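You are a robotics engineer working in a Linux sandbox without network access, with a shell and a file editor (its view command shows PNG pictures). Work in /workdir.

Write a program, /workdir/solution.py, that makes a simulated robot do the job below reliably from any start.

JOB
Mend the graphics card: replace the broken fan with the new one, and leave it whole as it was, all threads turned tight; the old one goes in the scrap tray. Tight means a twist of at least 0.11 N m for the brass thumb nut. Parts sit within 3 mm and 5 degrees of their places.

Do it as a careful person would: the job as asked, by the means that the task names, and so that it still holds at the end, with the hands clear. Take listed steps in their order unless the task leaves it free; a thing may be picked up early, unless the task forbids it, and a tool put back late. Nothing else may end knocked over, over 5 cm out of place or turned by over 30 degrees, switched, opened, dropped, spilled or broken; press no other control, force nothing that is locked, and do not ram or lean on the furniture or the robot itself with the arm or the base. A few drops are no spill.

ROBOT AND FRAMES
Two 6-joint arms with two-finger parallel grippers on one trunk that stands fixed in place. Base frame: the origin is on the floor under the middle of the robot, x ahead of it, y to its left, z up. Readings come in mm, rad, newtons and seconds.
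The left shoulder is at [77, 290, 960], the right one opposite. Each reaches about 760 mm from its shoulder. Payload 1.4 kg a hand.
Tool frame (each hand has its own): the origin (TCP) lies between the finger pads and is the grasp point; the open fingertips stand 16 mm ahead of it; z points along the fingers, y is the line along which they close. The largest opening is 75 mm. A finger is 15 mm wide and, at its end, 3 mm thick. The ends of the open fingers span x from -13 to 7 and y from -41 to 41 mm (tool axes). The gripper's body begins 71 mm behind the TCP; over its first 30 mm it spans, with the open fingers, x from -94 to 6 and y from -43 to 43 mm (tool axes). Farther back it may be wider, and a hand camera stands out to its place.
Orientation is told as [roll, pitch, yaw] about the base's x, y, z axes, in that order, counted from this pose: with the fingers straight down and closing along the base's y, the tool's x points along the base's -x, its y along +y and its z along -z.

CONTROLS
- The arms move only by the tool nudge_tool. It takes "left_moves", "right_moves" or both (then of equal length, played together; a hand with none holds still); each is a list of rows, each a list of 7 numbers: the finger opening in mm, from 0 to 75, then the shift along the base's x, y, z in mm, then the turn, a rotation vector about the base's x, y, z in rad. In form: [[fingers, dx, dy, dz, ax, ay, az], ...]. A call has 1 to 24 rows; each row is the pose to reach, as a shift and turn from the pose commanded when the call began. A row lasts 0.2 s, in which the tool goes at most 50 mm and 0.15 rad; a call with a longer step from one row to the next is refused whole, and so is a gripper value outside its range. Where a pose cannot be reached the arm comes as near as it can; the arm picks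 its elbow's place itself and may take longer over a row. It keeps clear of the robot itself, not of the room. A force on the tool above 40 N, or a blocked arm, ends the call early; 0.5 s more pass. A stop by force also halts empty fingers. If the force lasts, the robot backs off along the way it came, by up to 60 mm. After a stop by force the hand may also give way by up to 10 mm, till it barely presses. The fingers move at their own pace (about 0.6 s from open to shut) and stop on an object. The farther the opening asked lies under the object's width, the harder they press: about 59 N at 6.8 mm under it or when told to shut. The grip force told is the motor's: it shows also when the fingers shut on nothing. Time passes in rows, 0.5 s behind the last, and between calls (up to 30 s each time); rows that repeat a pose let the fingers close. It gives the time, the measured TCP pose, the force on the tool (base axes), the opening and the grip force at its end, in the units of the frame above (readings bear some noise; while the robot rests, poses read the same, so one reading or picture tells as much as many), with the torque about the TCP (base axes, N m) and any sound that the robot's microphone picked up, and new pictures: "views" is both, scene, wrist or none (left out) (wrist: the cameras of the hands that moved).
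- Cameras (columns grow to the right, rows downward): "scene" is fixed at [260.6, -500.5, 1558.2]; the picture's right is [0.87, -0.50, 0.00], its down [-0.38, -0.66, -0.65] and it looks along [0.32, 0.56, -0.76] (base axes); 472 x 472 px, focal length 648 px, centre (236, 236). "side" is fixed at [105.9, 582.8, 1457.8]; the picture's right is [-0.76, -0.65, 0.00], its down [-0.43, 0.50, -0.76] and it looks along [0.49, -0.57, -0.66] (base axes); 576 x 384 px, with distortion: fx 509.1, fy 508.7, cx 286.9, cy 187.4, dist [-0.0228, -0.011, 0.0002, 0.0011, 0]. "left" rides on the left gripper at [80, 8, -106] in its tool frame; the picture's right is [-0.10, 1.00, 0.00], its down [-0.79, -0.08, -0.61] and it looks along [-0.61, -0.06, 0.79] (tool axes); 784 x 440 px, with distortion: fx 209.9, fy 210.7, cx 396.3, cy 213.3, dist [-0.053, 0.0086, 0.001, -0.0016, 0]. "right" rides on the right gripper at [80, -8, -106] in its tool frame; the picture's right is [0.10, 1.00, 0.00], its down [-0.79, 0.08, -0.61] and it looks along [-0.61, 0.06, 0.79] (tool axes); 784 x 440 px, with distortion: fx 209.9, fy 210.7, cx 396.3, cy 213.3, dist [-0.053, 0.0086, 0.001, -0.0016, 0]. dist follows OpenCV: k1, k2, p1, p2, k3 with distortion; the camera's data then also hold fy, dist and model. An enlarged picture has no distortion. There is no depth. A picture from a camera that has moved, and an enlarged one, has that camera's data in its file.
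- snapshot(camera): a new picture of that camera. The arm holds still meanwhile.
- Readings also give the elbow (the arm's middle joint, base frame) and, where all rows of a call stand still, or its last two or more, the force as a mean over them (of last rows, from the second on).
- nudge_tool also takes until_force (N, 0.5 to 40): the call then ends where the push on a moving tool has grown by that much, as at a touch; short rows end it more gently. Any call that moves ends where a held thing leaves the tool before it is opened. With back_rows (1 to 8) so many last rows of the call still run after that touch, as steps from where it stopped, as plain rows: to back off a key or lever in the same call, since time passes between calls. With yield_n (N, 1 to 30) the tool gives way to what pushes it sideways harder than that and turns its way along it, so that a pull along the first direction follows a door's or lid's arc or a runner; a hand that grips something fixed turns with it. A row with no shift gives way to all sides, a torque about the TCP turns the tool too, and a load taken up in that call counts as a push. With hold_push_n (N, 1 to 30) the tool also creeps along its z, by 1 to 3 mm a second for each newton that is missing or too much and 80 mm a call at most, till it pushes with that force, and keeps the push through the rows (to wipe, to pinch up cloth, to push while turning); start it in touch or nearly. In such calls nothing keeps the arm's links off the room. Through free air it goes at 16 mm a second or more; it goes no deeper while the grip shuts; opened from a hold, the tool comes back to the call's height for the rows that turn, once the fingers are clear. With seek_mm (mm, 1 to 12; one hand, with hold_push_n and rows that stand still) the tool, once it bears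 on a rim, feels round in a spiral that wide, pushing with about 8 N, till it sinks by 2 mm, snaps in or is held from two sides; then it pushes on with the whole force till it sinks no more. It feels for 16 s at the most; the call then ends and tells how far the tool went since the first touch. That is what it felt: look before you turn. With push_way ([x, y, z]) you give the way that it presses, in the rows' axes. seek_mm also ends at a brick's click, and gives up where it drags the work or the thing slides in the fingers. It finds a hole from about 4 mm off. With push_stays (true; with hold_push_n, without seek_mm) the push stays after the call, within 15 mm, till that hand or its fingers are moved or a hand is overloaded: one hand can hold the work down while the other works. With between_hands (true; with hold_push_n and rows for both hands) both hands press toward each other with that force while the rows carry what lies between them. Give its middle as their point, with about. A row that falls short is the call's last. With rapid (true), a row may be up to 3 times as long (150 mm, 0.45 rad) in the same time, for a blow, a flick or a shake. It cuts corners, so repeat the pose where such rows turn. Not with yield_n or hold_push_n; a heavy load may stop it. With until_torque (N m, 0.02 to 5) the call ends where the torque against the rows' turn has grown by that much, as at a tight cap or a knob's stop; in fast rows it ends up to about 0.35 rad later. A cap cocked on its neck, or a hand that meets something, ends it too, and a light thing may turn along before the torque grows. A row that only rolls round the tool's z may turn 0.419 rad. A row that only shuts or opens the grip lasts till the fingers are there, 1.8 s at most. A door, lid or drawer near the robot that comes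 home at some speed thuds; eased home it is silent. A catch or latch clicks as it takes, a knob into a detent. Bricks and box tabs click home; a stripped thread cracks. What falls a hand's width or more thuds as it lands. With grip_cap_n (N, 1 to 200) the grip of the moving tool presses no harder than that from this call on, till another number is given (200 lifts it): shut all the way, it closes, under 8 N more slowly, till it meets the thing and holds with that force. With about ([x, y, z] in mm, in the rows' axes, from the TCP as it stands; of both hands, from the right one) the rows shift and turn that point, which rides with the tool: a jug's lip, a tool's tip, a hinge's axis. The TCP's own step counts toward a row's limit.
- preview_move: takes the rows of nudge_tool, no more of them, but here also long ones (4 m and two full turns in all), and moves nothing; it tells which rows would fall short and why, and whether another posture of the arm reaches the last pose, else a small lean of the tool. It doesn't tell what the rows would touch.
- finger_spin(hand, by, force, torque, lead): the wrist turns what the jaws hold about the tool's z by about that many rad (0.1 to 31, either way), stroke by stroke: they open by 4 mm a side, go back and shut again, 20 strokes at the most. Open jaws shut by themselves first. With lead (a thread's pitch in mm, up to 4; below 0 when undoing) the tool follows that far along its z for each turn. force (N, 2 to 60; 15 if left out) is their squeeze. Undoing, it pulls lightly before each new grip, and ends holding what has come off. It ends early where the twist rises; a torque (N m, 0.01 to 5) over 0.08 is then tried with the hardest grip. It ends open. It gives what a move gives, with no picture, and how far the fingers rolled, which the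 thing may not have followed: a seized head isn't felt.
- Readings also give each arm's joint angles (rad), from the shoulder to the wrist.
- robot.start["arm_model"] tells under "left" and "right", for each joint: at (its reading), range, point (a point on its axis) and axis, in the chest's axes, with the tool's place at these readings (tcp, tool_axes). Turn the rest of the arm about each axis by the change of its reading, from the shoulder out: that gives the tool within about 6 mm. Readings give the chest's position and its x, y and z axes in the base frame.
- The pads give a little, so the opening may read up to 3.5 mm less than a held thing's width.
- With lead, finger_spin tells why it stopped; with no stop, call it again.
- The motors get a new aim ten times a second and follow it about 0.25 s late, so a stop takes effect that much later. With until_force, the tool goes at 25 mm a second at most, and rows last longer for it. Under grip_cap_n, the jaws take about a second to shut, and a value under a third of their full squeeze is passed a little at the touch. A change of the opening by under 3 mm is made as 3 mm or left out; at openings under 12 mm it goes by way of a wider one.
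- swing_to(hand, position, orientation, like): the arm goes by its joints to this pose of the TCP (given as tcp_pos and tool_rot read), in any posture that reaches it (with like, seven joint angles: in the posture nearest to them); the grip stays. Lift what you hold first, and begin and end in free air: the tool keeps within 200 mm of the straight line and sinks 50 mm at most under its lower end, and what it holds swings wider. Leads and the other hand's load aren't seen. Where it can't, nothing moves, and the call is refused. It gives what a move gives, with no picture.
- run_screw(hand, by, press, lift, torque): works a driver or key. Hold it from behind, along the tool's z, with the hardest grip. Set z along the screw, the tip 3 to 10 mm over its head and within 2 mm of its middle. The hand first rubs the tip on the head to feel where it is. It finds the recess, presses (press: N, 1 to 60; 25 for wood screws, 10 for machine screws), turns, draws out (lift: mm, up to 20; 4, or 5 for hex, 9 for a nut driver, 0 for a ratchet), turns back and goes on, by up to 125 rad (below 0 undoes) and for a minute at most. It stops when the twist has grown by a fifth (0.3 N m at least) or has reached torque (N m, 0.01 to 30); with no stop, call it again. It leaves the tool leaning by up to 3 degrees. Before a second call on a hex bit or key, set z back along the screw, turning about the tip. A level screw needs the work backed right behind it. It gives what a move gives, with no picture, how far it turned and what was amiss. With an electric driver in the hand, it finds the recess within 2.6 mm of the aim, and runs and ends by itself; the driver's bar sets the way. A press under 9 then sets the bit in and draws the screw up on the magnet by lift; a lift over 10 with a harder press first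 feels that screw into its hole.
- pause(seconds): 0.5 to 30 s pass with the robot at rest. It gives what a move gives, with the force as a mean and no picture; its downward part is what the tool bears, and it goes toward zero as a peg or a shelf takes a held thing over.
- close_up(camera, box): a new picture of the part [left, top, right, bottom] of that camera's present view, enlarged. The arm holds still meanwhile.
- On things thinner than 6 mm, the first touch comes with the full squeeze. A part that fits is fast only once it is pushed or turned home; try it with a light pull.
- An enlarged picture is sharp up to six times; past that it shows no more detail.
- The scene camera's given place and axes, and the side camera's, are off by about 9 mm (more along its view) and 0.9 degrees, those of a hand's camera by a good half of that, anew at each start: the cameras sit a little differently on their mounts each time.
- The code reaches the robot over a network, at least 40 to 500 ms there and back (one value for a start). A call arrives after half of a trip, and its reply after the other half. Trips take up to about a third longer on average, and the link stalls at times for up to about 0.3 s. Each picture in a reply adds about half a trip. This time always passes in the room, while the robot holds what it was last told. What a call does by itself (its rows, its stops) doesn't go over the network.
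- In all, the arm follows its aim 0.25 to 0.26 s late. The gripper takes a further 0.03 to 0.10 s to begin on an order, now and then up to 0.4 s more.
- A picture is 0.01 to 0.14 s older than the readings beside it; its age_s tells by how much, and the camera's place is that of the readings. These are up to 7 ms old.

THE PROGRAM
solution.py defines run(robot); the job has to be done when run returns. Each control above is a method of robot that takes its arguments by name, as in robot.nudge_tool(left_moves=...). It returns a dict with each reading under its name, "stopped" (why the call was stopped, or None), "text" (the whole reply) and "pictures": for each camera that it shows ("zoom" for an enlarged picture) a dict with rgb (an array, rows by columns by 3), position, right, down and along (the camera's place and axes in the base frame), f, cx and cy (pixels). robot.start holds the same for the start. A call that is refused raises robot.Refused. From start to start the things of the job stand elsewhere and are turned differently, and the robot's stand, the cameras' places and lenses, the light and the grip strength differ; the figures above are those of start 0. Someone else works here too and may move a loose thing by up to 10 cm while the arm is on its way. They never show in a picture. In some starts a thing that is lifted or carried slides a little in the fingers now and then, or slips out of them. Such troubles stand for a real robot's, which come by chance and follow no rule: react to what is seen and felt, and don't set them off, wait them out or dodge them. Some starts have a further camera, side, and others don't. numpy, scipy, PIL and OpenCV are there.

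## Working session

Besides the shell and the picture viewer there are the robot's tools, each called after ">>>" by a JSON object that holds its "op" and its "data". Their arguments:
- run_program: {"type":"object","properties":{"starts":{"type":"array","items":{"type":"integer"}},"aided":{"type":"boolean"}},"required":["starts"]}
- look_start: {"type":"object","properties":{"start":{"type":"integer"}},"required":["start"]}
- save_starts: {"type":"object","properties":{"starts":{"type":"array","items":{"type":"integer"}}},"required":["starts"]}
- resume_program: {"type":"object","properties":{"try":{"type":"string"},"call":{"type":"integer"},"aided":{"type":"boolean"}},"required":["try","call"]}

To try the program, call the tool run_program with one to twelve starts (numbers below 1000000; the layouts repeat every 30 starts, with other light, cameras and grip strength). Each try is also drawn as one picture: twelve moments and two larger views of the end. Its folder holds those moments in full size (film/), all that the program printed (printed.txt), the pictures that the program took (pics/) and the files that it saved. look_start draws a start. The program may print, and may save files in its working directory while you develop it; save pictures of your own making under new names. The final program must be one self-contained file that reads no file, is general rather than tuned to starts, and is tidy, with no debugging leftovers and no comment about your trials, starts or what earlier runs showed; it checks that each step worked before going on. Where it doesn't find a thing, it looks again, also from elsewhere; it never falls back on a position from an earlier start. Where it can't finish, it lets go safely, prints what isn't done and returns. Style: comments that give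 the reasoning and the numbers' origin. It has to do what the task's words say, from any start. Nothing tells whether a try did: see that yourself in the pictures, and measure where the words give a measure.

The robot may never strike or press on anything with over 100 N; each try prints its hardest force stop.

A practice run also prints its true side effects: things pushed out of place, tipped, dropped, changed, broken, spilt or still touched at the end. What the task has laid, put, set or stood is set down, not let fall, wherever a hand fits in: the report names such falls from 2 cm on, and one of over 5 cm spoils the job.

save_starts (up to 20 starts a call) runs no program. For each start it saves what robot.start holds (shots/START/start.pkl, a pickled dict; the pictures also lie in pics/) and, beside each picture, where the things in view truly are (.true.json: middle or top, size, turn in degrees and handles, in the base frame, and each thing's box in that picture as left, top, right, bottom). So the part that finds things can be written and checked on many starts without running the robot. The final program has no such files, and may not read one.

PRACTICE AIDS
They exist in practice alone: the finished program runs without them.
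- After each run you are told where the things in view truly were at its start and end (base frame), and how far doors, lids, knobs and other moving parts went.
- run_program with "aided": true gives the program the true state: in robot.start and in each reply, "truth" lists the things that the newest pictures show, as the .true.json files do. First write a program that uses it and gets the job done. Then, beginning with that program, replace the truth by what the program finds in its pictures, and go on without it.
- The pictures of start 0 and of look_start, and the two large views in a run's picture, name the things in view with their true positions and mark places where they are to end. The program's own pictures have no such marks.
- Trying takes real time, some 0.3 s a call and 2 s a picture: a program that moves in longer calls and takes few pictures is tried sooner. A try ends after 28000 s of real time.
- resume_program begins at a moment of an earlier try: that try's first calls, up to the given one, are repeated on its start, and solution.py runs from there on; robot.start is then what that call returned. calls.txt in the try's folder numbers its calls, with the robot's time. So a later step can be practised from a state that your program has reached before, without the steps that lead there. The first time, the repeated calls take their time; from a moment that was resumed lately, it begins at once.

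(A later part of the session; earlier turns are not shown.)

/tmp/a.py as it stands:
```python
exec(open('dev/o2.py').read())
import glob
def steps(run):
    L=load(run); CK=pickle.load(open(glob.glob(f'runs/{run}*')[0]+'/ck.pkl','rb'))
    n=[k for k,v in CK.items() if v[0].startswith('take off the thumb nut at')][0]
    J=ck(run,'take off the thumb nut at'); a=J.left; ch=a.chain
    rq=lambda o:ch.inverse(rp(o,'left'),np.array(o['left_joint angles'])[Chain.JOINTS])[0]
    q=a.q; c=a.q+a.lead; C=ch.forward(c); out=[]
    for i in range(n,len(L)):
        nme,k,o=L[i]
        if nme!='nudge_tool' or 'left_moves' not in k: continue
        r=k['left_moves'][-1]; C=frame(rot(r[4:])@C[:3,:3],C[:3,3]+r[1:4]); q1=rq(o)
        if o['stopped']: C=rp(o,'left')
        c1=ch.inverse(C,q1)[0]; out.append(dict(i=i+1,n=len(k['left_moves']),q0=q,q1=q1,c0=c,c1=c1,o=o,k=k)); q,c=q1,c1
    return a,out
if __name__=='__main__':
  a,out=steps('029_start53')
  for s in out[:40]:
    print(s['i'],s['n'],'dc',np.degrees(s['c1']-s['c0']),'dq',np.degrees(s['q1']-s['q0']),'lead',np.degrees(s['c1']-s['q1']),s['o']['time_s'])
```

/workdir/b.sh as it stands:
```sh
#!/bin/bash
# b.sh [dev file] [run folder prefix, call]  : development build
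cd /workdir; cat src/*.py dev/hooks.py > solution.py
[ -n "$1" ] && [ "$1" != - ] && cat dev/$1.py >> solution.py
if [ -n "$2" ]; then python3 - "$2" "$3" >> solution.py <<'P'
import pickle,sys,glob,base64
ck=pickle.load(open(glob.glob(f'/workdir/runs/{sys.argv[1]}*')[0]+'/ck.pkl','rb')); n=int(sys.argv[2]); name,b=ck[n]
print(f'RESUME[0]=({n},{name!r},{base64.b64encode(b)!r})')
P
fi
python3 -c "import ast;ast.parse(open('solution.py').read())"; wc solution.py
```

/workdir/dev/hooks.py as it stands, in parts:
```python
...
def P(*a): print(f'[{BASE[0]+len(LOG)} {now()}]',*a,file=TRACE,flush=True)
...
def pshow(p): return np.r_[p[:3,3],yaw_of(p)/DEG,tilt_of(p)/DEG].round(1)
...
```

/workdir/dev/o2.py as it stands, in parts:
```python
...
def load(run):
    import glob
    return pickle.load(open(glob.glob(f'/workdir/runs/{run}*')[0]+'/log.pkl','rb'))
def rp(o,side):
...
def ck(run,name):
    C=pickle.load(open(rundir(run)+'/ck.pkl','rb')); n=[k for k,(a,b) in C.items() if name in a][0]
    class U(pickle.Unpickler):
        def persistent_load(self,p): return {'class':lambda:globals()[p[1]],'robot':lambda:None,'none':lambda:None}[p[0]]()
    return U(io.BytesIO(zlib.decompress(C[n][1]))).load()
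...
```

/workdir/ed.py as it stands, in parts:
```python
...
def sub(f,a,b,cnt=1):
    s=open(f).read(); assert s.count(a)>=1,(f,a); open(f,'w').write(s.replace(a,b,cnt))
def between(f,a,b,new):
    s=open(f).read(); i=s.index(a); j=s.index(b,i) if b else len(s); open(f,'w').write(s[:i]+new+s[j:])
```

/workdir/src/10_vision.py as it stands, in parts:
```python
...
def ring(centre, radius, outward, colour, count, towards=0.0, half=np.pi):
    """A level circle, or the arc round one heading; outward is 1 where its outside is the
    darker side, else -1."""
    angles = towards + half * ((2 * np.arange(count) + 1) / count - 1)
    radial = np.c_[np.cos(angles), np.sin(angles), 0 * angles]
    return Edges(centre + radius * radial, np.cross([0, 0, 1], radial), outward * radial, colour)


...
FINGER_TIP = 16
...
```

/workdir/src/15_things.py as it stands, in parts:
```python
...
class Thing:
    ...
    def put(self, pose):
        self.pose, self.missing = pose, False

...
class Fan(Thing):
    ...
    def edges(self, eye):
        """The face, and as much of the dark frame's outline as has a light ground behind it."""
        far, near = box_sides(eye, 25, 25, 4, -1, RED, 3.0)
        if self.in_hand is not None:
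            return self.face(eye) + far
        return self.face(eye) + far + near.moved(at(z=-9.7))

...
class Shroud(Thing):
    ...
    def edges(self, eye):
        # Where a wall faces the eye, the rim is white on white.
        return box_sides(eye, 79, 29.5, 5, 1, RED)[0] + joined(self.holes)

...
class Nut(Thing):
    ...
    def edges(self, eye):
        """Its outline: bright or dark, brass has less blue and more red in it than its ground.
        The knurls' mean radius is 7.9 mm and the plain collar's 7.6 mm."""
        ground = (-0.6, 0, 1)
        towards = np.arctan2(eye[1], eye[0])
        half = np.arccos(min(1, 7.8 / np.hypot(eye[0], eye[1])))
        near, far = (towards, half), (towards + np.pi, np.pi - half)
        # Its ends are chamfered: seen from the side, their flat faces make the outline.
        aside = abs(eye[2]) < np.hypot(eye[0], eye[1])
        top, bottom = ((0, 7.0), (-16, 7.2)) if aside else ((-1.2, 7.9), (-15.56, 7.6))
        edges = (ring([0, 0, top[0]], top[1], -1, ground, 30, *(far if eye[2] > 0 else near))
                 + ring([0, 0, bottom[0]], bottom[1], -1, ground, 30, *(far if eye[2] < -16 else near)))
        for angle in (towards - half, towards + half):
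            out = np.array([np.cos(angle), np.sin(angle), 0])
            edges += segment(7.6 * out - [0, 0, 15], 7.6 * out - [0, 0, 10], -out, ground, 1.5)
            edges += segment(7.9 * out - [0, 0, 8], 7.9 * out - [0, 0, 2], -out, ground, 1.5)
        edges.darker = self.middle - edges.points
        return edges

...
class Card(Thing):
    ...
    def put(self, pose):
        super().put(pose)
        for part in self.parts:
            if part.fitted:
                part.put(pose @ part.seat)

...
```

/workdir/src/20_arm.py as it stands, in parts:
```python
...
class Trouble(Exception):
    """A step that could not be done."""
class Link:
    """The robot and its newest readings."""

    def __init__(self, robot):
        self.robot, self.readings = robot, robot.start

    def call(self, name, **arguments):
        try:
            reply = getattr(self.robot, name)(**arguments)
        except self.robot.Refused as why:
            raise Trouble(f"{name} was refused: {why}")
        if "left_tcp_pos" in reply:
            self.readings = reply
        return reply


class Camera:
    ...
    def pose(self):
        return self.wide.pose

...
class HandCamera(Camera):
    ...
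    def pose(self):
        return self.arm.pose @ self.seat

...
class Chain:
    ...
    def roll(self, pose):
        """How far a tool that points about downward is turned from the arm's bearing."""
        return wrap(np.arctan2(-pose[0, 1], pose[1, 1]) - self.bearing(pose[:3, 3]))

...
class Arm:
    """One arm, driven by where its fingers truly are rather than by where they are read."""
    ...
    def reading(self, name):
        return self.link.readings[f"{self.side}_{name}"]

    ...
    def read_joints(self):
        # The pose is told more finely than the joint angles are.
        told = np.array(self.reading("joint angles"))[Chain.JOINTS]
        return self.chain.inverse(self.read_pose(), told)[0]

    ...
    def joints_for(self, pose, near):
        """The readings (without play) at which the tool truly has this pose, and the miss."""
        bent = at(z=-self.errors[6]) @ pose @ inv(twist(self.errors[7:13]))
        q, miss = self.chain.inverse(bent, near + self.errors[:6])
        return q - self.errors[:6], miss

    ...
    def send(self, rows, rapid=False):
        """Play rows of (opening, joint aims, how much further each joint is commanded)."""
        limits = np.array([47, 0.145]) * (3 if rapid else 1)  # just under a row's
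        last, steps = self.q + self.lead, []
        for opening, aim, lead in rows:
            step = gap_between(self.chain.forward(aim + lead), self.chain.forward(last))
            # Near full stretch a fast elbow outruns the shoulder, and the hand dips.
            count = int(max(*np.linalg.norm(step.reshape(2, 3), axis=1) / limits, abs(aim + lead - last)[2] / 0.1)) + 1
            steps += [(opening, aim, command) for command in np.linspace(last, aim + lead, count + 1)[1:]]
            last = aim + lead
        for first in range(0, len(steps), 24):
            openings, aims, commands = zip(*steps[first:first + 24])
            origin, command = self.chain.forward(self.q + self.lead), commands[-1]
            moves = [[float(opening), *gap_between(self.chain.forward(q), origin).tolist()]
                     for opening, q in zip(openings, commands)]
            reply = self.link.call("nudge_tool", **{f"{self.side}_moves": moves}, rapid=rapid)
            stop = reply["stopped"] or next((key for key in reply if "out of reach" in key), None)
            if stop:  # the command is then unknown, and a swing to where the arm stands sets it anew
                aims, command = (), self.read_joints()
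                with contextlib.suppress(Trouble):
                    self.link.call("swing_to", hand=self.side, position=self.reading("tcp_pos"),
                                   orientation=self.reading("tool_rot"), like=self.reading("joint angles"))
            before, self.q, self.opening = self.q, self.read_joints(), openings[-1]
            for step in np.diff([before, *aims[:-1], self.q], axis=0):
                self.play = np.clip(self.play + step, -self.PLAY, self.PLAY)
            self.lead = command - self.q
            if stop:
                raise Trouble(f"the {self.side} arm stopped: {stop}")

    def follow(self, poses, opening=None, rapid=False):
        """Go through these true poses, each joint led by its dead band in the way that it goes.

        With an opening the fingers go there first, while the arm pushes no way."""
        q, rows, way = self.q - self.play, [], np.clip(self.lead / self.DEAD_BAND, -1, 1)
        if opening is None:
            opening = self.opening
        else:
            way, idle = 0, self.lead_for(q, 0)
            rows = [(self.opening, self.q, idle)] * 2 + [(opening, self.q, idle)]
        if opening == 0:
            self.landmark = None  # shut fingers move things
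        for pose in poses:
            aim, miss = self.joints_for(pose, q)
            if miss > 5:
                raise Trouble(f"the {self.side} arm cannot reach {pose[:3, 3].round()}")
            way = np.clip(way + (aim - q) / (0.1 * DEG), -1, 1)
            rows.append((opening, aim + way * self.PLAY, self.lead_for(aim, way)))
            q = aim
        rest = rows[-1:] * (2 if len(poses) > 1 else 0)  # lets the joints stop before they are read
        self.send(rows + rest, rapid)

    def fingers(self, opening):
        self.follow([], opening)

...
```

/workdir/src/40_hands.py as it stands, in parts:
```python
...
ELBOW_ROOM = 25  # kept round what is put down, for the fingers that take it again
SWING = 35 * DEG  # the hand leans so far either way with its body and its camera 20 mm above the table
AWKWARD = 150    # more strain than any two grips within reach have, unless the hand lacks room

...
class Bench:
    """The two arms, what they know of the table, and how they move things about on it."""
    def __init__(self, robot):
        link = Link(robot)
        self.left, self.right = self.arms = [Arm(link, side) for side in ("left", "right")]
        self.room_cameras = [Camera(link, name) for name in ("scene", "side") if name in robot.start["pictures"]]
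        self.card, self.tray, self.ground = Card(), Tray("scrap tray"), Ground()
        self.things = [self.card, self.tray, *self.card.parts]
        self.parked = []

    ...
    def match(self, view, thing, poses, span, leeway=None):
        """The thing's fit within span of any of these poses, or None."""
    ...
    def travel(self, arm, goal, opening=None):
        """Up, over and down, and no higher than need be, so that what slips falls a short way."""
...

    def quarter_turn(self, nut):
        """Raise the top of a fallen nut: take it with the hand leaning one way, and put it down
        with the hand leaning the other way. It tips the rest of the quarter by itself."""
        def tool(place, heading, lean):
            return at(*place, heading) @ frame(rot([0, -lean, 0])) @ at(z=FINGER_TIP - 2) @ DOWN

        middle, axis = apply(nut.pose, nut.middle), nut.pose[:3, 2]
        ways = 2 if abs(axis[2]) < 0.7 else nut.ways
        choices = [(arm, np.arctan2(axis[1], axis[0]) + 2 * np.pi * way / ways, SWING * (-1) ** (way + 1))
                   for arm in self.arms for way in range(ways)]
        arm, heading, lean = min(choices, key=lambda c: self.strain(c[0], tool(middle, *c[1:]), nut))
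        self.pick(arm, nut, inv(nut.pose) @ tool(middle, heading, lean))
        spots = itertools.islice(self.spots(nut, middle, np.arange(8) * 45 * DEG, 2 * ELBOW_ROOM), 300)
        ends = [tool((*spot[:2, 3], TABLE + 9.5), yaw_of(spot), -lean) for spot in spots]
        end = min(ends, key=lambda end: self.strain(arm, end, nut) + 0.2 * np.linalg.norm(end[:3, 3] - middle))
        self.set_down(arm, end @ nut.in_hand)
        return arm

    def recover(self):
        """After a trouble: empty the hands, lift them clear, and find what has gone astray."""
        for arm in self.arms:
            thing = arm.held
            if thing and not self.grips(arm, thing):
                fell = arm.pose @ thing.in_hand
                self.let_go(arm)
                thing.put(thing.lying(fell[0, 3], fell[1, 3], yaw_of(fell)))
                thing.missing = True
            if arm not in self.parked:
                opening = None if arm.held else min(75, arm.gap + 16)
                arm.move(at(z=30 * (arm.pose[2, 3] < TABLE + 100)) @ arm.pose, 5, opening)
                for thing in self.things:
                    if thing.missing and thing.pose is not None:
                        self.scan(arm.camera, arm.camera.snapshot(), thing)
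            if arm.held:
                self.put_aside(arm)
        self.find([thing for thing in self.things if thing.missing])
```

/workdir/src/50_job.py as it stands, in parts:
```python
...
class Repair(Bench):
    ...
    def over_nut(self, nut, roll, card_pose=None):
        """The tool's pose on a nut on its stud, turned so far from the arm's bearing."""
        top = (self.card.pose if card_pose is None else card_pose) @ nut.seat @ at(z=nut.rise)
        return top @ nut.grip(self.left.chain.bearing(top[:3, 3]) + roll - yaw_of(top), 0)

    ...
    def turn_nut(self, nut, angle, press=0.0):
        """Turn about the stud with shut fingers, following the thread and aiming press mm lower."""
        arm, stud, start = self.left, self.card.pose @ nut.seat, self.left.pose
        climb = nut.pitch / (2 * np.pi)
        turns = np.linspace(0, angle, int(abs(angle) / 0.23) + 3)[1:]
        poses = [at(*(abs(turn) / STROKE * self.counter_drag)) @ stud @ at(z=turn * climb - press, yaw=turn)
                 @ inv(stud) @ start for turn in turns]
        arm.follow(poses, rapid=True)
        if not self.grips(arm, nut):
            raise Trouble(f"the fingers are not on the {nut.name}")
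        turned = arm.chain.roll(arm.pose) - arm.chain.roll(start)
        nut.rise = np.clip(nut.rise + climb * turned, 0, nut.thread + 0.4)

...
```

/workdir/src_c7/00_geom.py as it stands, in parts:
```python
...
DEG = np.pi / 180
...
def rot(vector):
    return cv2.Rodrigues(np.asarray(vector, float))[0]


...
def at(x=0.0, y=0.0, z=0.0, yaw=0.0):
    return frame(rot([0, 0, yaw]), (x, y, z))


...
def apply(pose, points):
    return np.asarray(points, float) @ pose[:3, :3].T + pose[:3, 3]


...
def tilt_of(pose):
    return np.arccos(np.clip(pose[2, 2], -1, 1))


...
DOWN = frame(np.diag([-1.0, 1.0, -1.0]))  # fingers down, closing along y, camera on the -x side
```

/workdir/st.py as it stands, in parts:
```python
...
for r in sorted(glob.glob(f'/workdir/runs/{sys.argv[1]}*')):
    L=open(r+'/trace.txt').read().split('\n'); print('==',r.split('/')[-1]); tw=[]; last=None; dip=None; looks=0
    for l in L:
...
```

```bash
cd /workdir; cat > /tmp/b.py <<'P'
exec(open('/tmp/a.py').read().split("if __name__")[0])
L=load('029_start53')
J=ck('029_start53','screw on the thumb nut at'); a=J.left; a.link.readings=L[1220][2]; a.q=a.read_joints()
print(a.pose.round(2), a.chain.roll(a.pose), tilt_of(a.pose@DOWN)/DEG)
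J.card.put([l[1]['pose']@l[1]['fits'][-1]['pose'] for l in L[:1220] if l[1].get('fits') and l[1]['fits'][-1]['name']=='card'][-1])
nut=J.card.nuts[0]
def fol(poses,opening=None,rapid=False):
    q=a.q
    for p in poses:
        q,m=a.joints_for(p,q); print(p[:3,3].round(),round(tilt_of(p@DOWN)/DEG),round(a.chain.roll(p),2),q.round(2),round(m,1))
a.follow=fol; J.parked=[J.right]
J.travel(a,at(z=27)@J.over_nut(nut,2.0),34)
# tilt drift in normal runs
for run in sorted(glob.glob('runs/029*')):
    L=load(run[5:]+'/..'*0) if 0 else pickle.load(open(run+'/log.pkl','rb'))
    T=open(run+'/trace.txt').read().split('\n'); import re
    J=ck(run[5:]+'' ,'screw on the thumb nut at') if not run.endswith(('start5','start7')) else None
    if J is None: continue
    a=J.left; out=[]
    for l in T:
        m=re.match(r'\[(\d+) .*turned \[-0.15',l)
        if m:
            a.link.readings=L[int(m[1])-1][2]; a.q=a.read_joints(); out.append(round(tilt_of(a.pose@DOWN)/DEG,1))
    print(run,*out)
P
python3 /tmp/b.py
```

```text
[[  0.13   0.99   0.1  384.09]
 [  0.92  -0.16   0.36  37.68]
 [  0.37   0.04  -0.93 813.88]
 [  0.     0.     0.     1.  ]] -1.0499926834158337 21.712944407158627
[384.  38. 828.] 22 -1.05 [ 0.89  1.01  1.05  1.26  1.86 -0.82] 0.0
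[384.  38. 843.] 22 -1.05 [ 0.89  0.99  1.02  1.3   1.86 -0.82] 0.0
[384.  38. 843.] 22 -1.05 [ 0.89  0.99  1.02  1.3   1.86 -0.82] 0.0
[384.  38. 843.] 22 -1.05 [ 0.89  0.99  1.02  1.3   1.86 -0.82] 0.0
[384.  38. 843.] 21 -0.94 [ 0.87  1.04  0.93  1.37  1.83 -0.73] 0.0
[385.  39. 843.] 20 -0.82 [ 0.85  1.08  0.84  1.43  1.8  -0.64] 0.0
[385.  40. 843.] 19 -0.71 [ 0.83  1.12  0.76  1.48  1.77 -0.55] 0.0
[385.  41. 842.] 19 -0.6 [ 0.81  1.15  0.69  1.49  1.73 -0.46] 10.9
[385.  41. 842.] 18 -0.48 [ 0.78  1.18  0.63  1.49  1.7  -0.38] 25.0
[385.  43. 842.] 17 -0.37 [ 0.76  1.2   0.6   1.49  1.67 -0.29] 31.7
[385.  44. 842.] 16 -0.26 [ 0.74  1.19  0.6   1.49  1.64 -0.2 ] 30.8
[385.  44. 842.] 15 -0.14 [ 0.72  1.19  0.6   1.49  1.61 -0.11] 28.6
[386.  44. 842.] 14 -0.03 [ 0.7   1.18  0.62  1.49  1.59 -0.02] 23.0
[387.  45. 842.] 14 0.08 [0.67 1.15 0.67 1.49 1.56 0.07] 8.6
[387.  46. 843.] 13 0.19 [0.65 1.11 0.73 1.47 1.54 0.16] 0.0
[387.  47. 843.] 12 0.31 [0.64 1.07 0.8  1.43 1.52 0.25] 0.0
[387.  47. 843.] 11 0.42 [0.62 1.03 0.87 1.38 1.51 0.35] 0.0
[388.  48. 843.] 10 0.53 [0.6  0.99 0.95 1.33 1.49 0.45] 0.0
[388.  49. 843.] 10 0.65 [0.59 0.95 1.02 1.27 1.48 0.55] 0.0
[388.  50. 843.] 9 0.76 [0.57 0.91 1.09 1.22 1.47 0.65] 0.0
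[388.  50. 843.] 8 0.87 [0.56 0.87 1.16 1.17 1.47 0.75] 0.0
[388.  51. 843.] 7 0.99 [0.55 0.83 1.23 1.13 1.47 0.85] 0.0
[389.  52. 843.] 6 1.1 [0.54 0.79 1.29 1.08 1.47 0.96] 0.0
[389.  53. 842.] 6 1.21 [0.54 0.75 1.35 1.04 1.47 1.07] 0.0
[389.  53. 842.] 5 1.32 [0.53 0.72 1.41 1.   1.48 1.18] 0.0
[389.  54. 842.] 4 1.44 [0.53 0.69 1.46 0.97 1.49 1.29] 0.0
[390.  55. 842.] 3 1.55 [0.53 0.66 1.51 0.94 1.5  1.41] 0.0
[390.  56. 842.] 2 1.66 [0.53 0.63 1.55 0.91 1.51 1.53] 0.0
[390.  57. 842.] 2 1.77 [0.53 0.61 1.59 0.89 1.53 1.64] 0.0
[390.  57. 842.] 1 1.89 [0.54 0.59 1.62 0.88 1.54 1.76] 0.0
[391.  58. 842.] 0 2.0 [0.55 0.57 1.65 0.87 1.55 1.89] 0.0
[391.  58. 827.] 0 2.0 [0.55 0.59 1.67 0.82 1.55 1.89] 0.0
runs/029_start15 1.5 2.0 2.3 2.6 2.9 2.7 3.0 3.1 3.0 3.0 3.1 0.8 0.9 1.1 1.5 1.9 2.3 2.6 2.7 2.8 2.7 2.6 2.5 2.6 2.6 2.8 2.7
runs/029_start17 0.2 0.5 0.8 1.0 1.2 1.1 1.2 0.8 0.8 0.9 1.2 1.5 1.4 1.7 1.9 1.4 1.2 1.1 1.2 1.3 1.6 1.8 2.3 2.4 2.7 3.0 3.1 3.1 3.4 4.0
runs/029_start23 0.8 1.5 1.8 1.5 1.7 1.7 2.0 2.2 2.4 2.3 0.4 0.4 0.3 0.2 0.0 0.2 1.1 1.1 0.8 0.4 0.3 0.1 0.1 0.1 0.4 0.1 0.3 0.5 0.5 0.6 0.8
runs/029_start37 0.4 0.3 0.2 0.1 0.2 0.1 0.4 0.6 0.6 0.9 0.2 0.3 0.5 1.0 1.5 0.2 0.2 0.5 0.6 0.7 0.7 0.6 0.5 0.4 0.4 0.5 0.5 0.1 0.4 0.9
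runs/029_start45 0.7 0.9 1.1 1.2 1.3 1.4 1.4 1.6 1.9 2.1 2.4 2.6 2.5 2.6 0.0 0.6 0.8 0.9 0.7 0.7 0.6 0.6 0.4 0.3 0.2 0.0 0.1 0.1 0.3 0.5 0.7
runs/029_start53 4.6 6.0 7.6 9.6 12.0 14.2 15.7 17.1 18.9 4.3 6.8 8.4 9.4 10.1 10.8 11.6 12.4 13.2 14.0 14.5 15.3 15.6 15.9 16.4 16.8 16.1 16.4 17.0 17.9 18.6 19.0 19.5 20.6
runs/029_start65 0.6 0.9 1.0 1.1 1.6 1.8 2.0 2.3 2.4 1.3 1.8 2.0 2.4 2.6 2.6 2.2 0.3 0.5 0.6 0.7 0.8 1.2 1.4 1.6 1.9 2.3 2.6 2.8 3.4 3.7 4.2 4.9
runs/029_start75 0.7 0.9 0.9 1.2 1.4 1.9 2.1 2.5 2.8 3.3 3.9 4.2 4.7 4.8 5.2 0.9 1.2 1.4 1.5 1.6 1.8 2.1 2.0 1.8 1.8 1.5 1.4 1.4 1.3 1.2 1.6
runs/029_start77 0.5 0.8 0.8 0.8 0.9 0.9 1.2 1.3 1.4 1.1 0.9 0.7 0.6 0.6 0.9 1.2 1.6 0.0 0.3 0.3 0.3 0.5 0.3 0.4 0.5 0.8 0.8 1.2 1.4 1.5 1.6 1.9 2.5
runs/029_start83 0.8 1.1 1.3 1.5 1.7 2.0 2.4 2.7 2.9 3.2 3.7 0.9 1.1 1.2 1.5 1.5 1.4 1.2 1.0 0.7 0.5 0.3 0.4 0.2 0.2 0.5 1.0 1.2 1.9 2.4
```

```bash
cd /workdir; cp -r src src_c8; diff src_c7/15_things.py src/15_things.py; grep -n "def note" -A10 src_c7/40_hands.py; grep -n "def look_in_hand" -A16 src_c7/40_hands.py | tail -6; cat ed.py
```

```text
19c19,20
<     leeway = 0.07          # how far from level it may be found
---
>     level_within = 0.07    # how far from level it may be found, unless it has fallen
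>     tips = ()              # turns (rotation vectors) in which it may lie after a fall
20a22
>     cants = (0,)           # how far the hand may tip sideways to reach it
24a27
>         self.seen_by = None   # with which camera,
33a37,49
>     @property
>     def middle(self):
>         return np.array([0, 0, -self.height / 2])
> 
>     @property
>     def leeway(self):
>         """How far its tilt may differ from the last one seen."""
>         return self.level_within if self.pose is None or abs(self.pose[2, 2]) > 0.9 else 0.1
> 
>     def tipped(self, vector):
>         """A turn about its middle."""
>         return at(*self.middle) @ frame(rot(vector)) @ at(*-self.middle)
> 
51c67
<         local = apply(inv(self.pose), points)[..., :2]
---
>         local = apply(inv(level(self.pose @ at(*self.middle))), points)[..., :2]
77a94
>     tips = [angle * DEG * axis for axis in np.eye(3)[:2] for angle in (15, -15, 30, -30, 45, -45)]
117a135
>     tips = Fan.tips[:8]  # it is too long to tip far lengthwise
120a139
>     cants = np.array([0, 4, -4, 8, -8, 12, -12]) * DEG  # each degree gains 4 mm; the higher pad keeps 6 mm of hold
144,145c163,164
<     clear, leeway = STUD_TOP, 0.003
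<     middle = np.array([0, 0, -8])
---
>     clear, level_within = STUD_TOP, 0.003
>     tips = [rot([0, 0, k * 15 * DEG])[0] * np.pi / 2 for k in range(12)]
155,156c174,179
<         edges = (ring([0, 0, -15.56], 7.6, -1, ground, 30, towards, half)
<                  + ring([0, 0, -1.2], 7.9, -1, ground, 30, towards + np.pi, np.pi - half))
---
>         near, far = (towards, half), (towards + np.pi, np.pi - half)
>         # Its ends are chamfered: seen from the side, their flat faces make the outline.
>         aside = abs(eye[2]) < np.hypot(eye[0], eye[1])
>         top, bottom = ((0, 7.0), (-16, 7.2)) if aside else ((-1.2, 7.9), (-15.56, 7.6))
>         edges = (ring([0, 0, top[0]], top[1], -1, ground, 30, *(far if eye[2] > 0 else near))
>                  + ring([0, 0, bottom[0]], bottom[1], -1, ground, 30, *(far if eye[2] < -16 else near)))
160a184
>         edges.darker = self.middle - edges.points
208c232
<     opening, balance = 75, -5
---
>     opening, balance, cants = 75, -5, Shroud.cants
88:    def note(self, arm, thing, fit):
89-        """Take in a sighting by a hand's camera."""
90-        if not isinstance(thing, (Nut, Tray)):  # these show their tilt too poorly to learn from
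91-            arm.learn(thing, fit)
92-        pose = arm.camera.pose @ fit.pose
93-        # A nut and the tray show their distance less well than the table's height is known.
94-        if thing is self.tray or (isinstance(thing, Nut) and abs(pose[2, 3] - TABLE - thing.height) < 6):
95-            pose = along_ray(arm.camera.pose[:3, 3], pose, (0, 0, -thing.height / 2), TABLE + thing.height / 2)
96-        thing.put(pose)
97-
98-    def scan(self, camera, view, thing):
180-                seen = along_ray(arm.camera.seat[:3, 3], seen, thing.middle, apply(thing.in_hand, thing.middle)[2])
181-            thing.in_hand = seen
182-        return bool(fit)
183-
184-    # ---- planning
185-
A='src/20_arm.py'; J='src/50_job.py'; T='src/15_things.py'; H='src/40_hands.py'; G='src/30_table.py'; VV='src/10_vision.py'; K='dev/hooks.py'
def sub(f,a,b,cnt=1):
    s=open(f).read(); assert s.count(a)>=1,(f,a); open(f,'w').write(s.replace(a,b,cnt))
def between(f,a,b,new):
    s=open(f).read(); i=s.index(a); j=s.index(b,i) if b else len(s); open(f,'w').write(s[:i]+new+s[j:])
```

```bash
cd /workdir; python3 - <<'P'
exec(open('ed.py').read())
# nuts are taken to stand upright
sub(T,"    tips = [rot([0, 0, k * 15 * DEG])[0] * np.pi / 2 for k in range(12)]\n","")
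between(T,"        near, far = (towards, half), (towards + np.pi, np.pi - half)","        for angle in (towards - half",
"""        edges = (ring([0, 0, -15.56], 7.6, -1, ground, 30, towards, half)
                 + ring([0, 0, -1.2], 7.9, -1, ground, 30, towards + np.pi, np.pi - half))
""")
sub(T,"        edges.darker = self.middle - edges.points\n","")
between(H,"    def quarter_turn(self, nut):","    def recover(self):","")
sub(H,"SWING = 35 * DEG  # the hand leans so far either way with its body and its camera 20 mm above the table\n","")
# both commands are lost at a stop
sub(A,"""        self.robot, self.readings = robot, robot.start
""","""        self.robot, self.readings = robot, robot.start
        self.arms = [Arm(self, side) for side in ("left", "right")]
""")
sub(A,'''    """The robot and its newest readings."""''','''    """The robot, its arms and its newest readings."""''')
sub(H,"""self.left, self.right = self.arms = [Arm(link, side) for side in ("left", "right")]""","""self.left, self.right = self.arms = link.arms""")
between(A,"""            if stop:  # the command is then unknown""","    def follow(self",
'''            before, self.q, self.opening = self.q, self.read_joints(), openings[-1]
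            for step in np.diff([before, *(() if stop else aims[:-1]), self.q], axis=0):
                self.play = np.clip(self.play + step, -self.PLAY, self.PLAY)
            self.lead = command - self.q
            if stop:
                for arm in self.link.arms:
                    arm.command_anew()
                raise Trouble(f"the {self.side} arm stopped: {stop}")

    def command_anew(self):
        """Rows count from the last command, and a stop of either arm changes those of both. A
        swing to where the arm stands makes it known again."""
        command = self.read_joints()
        with contextlib.suppress(Trouble):
            self.link.call("swing_to", hand=self.side, position=self.reading("tcp_pos"),
                           orientation=self.reading("tool_rot"), like=self.reading("joint angles"))
        self.q = self.read_joints()
        self.lead = command - self.q

''')
sub(A,"            if miss > 5:\n","            if miss > (5 if pose is poses[-1] else 30):  # on the way, a joint may skirt its limit\n")
sub(J,"""        arm, stud, start = self.left, self.card.pose @ nut.seat, self.left.pose
        climb =""","""        arm, stud, tip = self.left, self.card.pose @ nut.seat, (0, 0, FINGER_TIP)
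        # It starts where the fingertips are, but upright, or the tilts of many short turns add up.
        upright = self.over_nut(nut, arm.chain.roll(arm.pose))
        start = at(*(apply(arm.pose, tip) - apply(upright, tip))) @ upright
        climb =""")
P
sed -n '/def turn_nut/,/def lifts_off/p' src/50_job.py; sed -n '/def send/,/def follow/p' src/20_arm.py
```

```text
    def turn_nut(self, nut, angle, press=0.0):
        """Turn about the stud with shut fingers, following the thread and aiming press mm lower."""
        arm, stud, tip = self.left, self.card.pose @ nut.seat, (0, 0, FINGER_TIP)
        # It starts where the fingertips are, but upright, or the tilts of many short turns add up.
        upright = self.over_nut(nut, arm.chain.roll(arm.pose))
        start = at(*(apply(arm.pose, tip) - apply(upright, tip))) @ upright
        climb = nut.pitch / (2 * np.pi)
        turns = np.linspace(0, angle, int(abs(angle) / 0.23) + 3)[1:]
        poses = [at(*(abs(turn) / STROKE * self.counter_drag)) @ stud @ at(z=turn * climb - press, yaw=turn)
                 @ inv(stud) @ start for turn in turns]
        arm.follow(poses, rapid=True)
        if not self.grips(arm, nut):
            raise Trouble(f"the fingers are not on the {nut.name}")
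        turned = arm.chain.roll(arm.pose) - arm.chain.roll(start)
        nut.rise = np.clip(nut.rise + climb * turned, 0, nut.thread + 0.4)

    def lifts_off(self, nut):
    def send(self, rows, rapid=False):
        """Play rows of (opening, joint aims, how much further each joint is commanded)."""
        limits = np.array([47, 0.145]) * (3 if rapid else 1)  # just under a row's
        last, steps = self.q + self.lead, []
        for opening, aim, lead in rows:
            step = gap_between(self.chain.forward(aim + lead), self.chain.forward(last))
            # Near full stretch a fast elbow outruns the shoulder, and the hand dips.
            count = int(max(*np.linalg.norm(step.reshape(2, 3), axis=1) / limits, abs(aim + lead - last)[2] / 0.1)) + 1
            steps += [(opening, aim, command) for command in np.linspace(last, aim + lead, count + 1)[1:]]
            last = aim + lead
        for first in range(0, len(steps), 24):
            openings, aims, commands = zip(*steps[first:first + 24])
            origin, command = self.chain.forward(self.q + self.lead), commands[-1]
            moves = [[float(opening), *gap_between(self.chain.forward(q), origin).tolist()]
                     for opening, q in zip(openings, commands)]
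            reply = self.link.call("nudge_tool", **{f"{self.side}_moves": moves}, rapid=rapid)
            stop = reply["stopped"] or next((key for key in reply if "out of reach" in key), None)
            before, self.q, self.opening = self.q, self.read_joints(), openings[-1]
            for step in np.diff([before, *(() if stop else aims[:-1]), self.q], axis=0):
                self.play = np.clip(self.play + step, -self.PLAY, self.PLAY)
            self.lead = command - self.q
            if stop:
                for arm in self.link.arms:
                    arm.command_anew()
                raise Trouble(f"the {self.side} arm stopped: {stop}")

    def command_anew(self):
        """Rows count from the last command, and a stop of either arm changes those of both. A
        swing to where the arm stands makes it known again."""
        command = self.read_joints()
        with contextlib.suppress(Trouble):
            self.link.call("swing_to", hand=self.side, position=self.reading("tcp_pos"),
                           orientation=self.reading("tool_rot"), like=self.reading("joint angles"))
        self.q = self.read_joints()
        self.lead = command - self.q

    def follow(self, poses, opening=None, rapid=False):
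```

```bash
cd /workdir; cat > dev/drop.py <<'P'

import random
RNG=[None]; DROPS=[0]; ARMED=[False]
_follow=Arm.follow; _travel=Bench.travel
def travel2(self,arm,goal,opening=None):
    ARMED[0]=True
    try: return _travel(self,arm,goal,opening)
    finally: ARMED[0]=False
Bench.travel=travel2
def follow2(self,poses,opening=None,rapid=False):
    if RNG[0] is None: RNG[0]=random.Random(int(abs(self.link.robot.start['left_tcp_pos'][0])*10)+int(self.link.robot.start['pictures']['scene']['f']*100))
    th=self.held
    if ARMED[0] and th and not isinstance(th,Nut) and len(poses)>1 and DROPS[0]<3 and RNG[0].random()<(.12 if isinstance(th,Card) else .4):
        DROPS[0]+=1; k=RNG[0].randrange(1,len(poses)+1)
        _follow(self,poses[:k]); P('DROP',th.name,k,len(poses),pshow(self.pose@th.in_hand)); self.fingers(min(75,th.width+12)); raise Trouble('DROPPED '+th.name)
    return _follow(self,poses,opening,rapid)
Arm.follow=follow2
P
./b.sh drop
```

```text
 1982 12152 98668 solution.py
```

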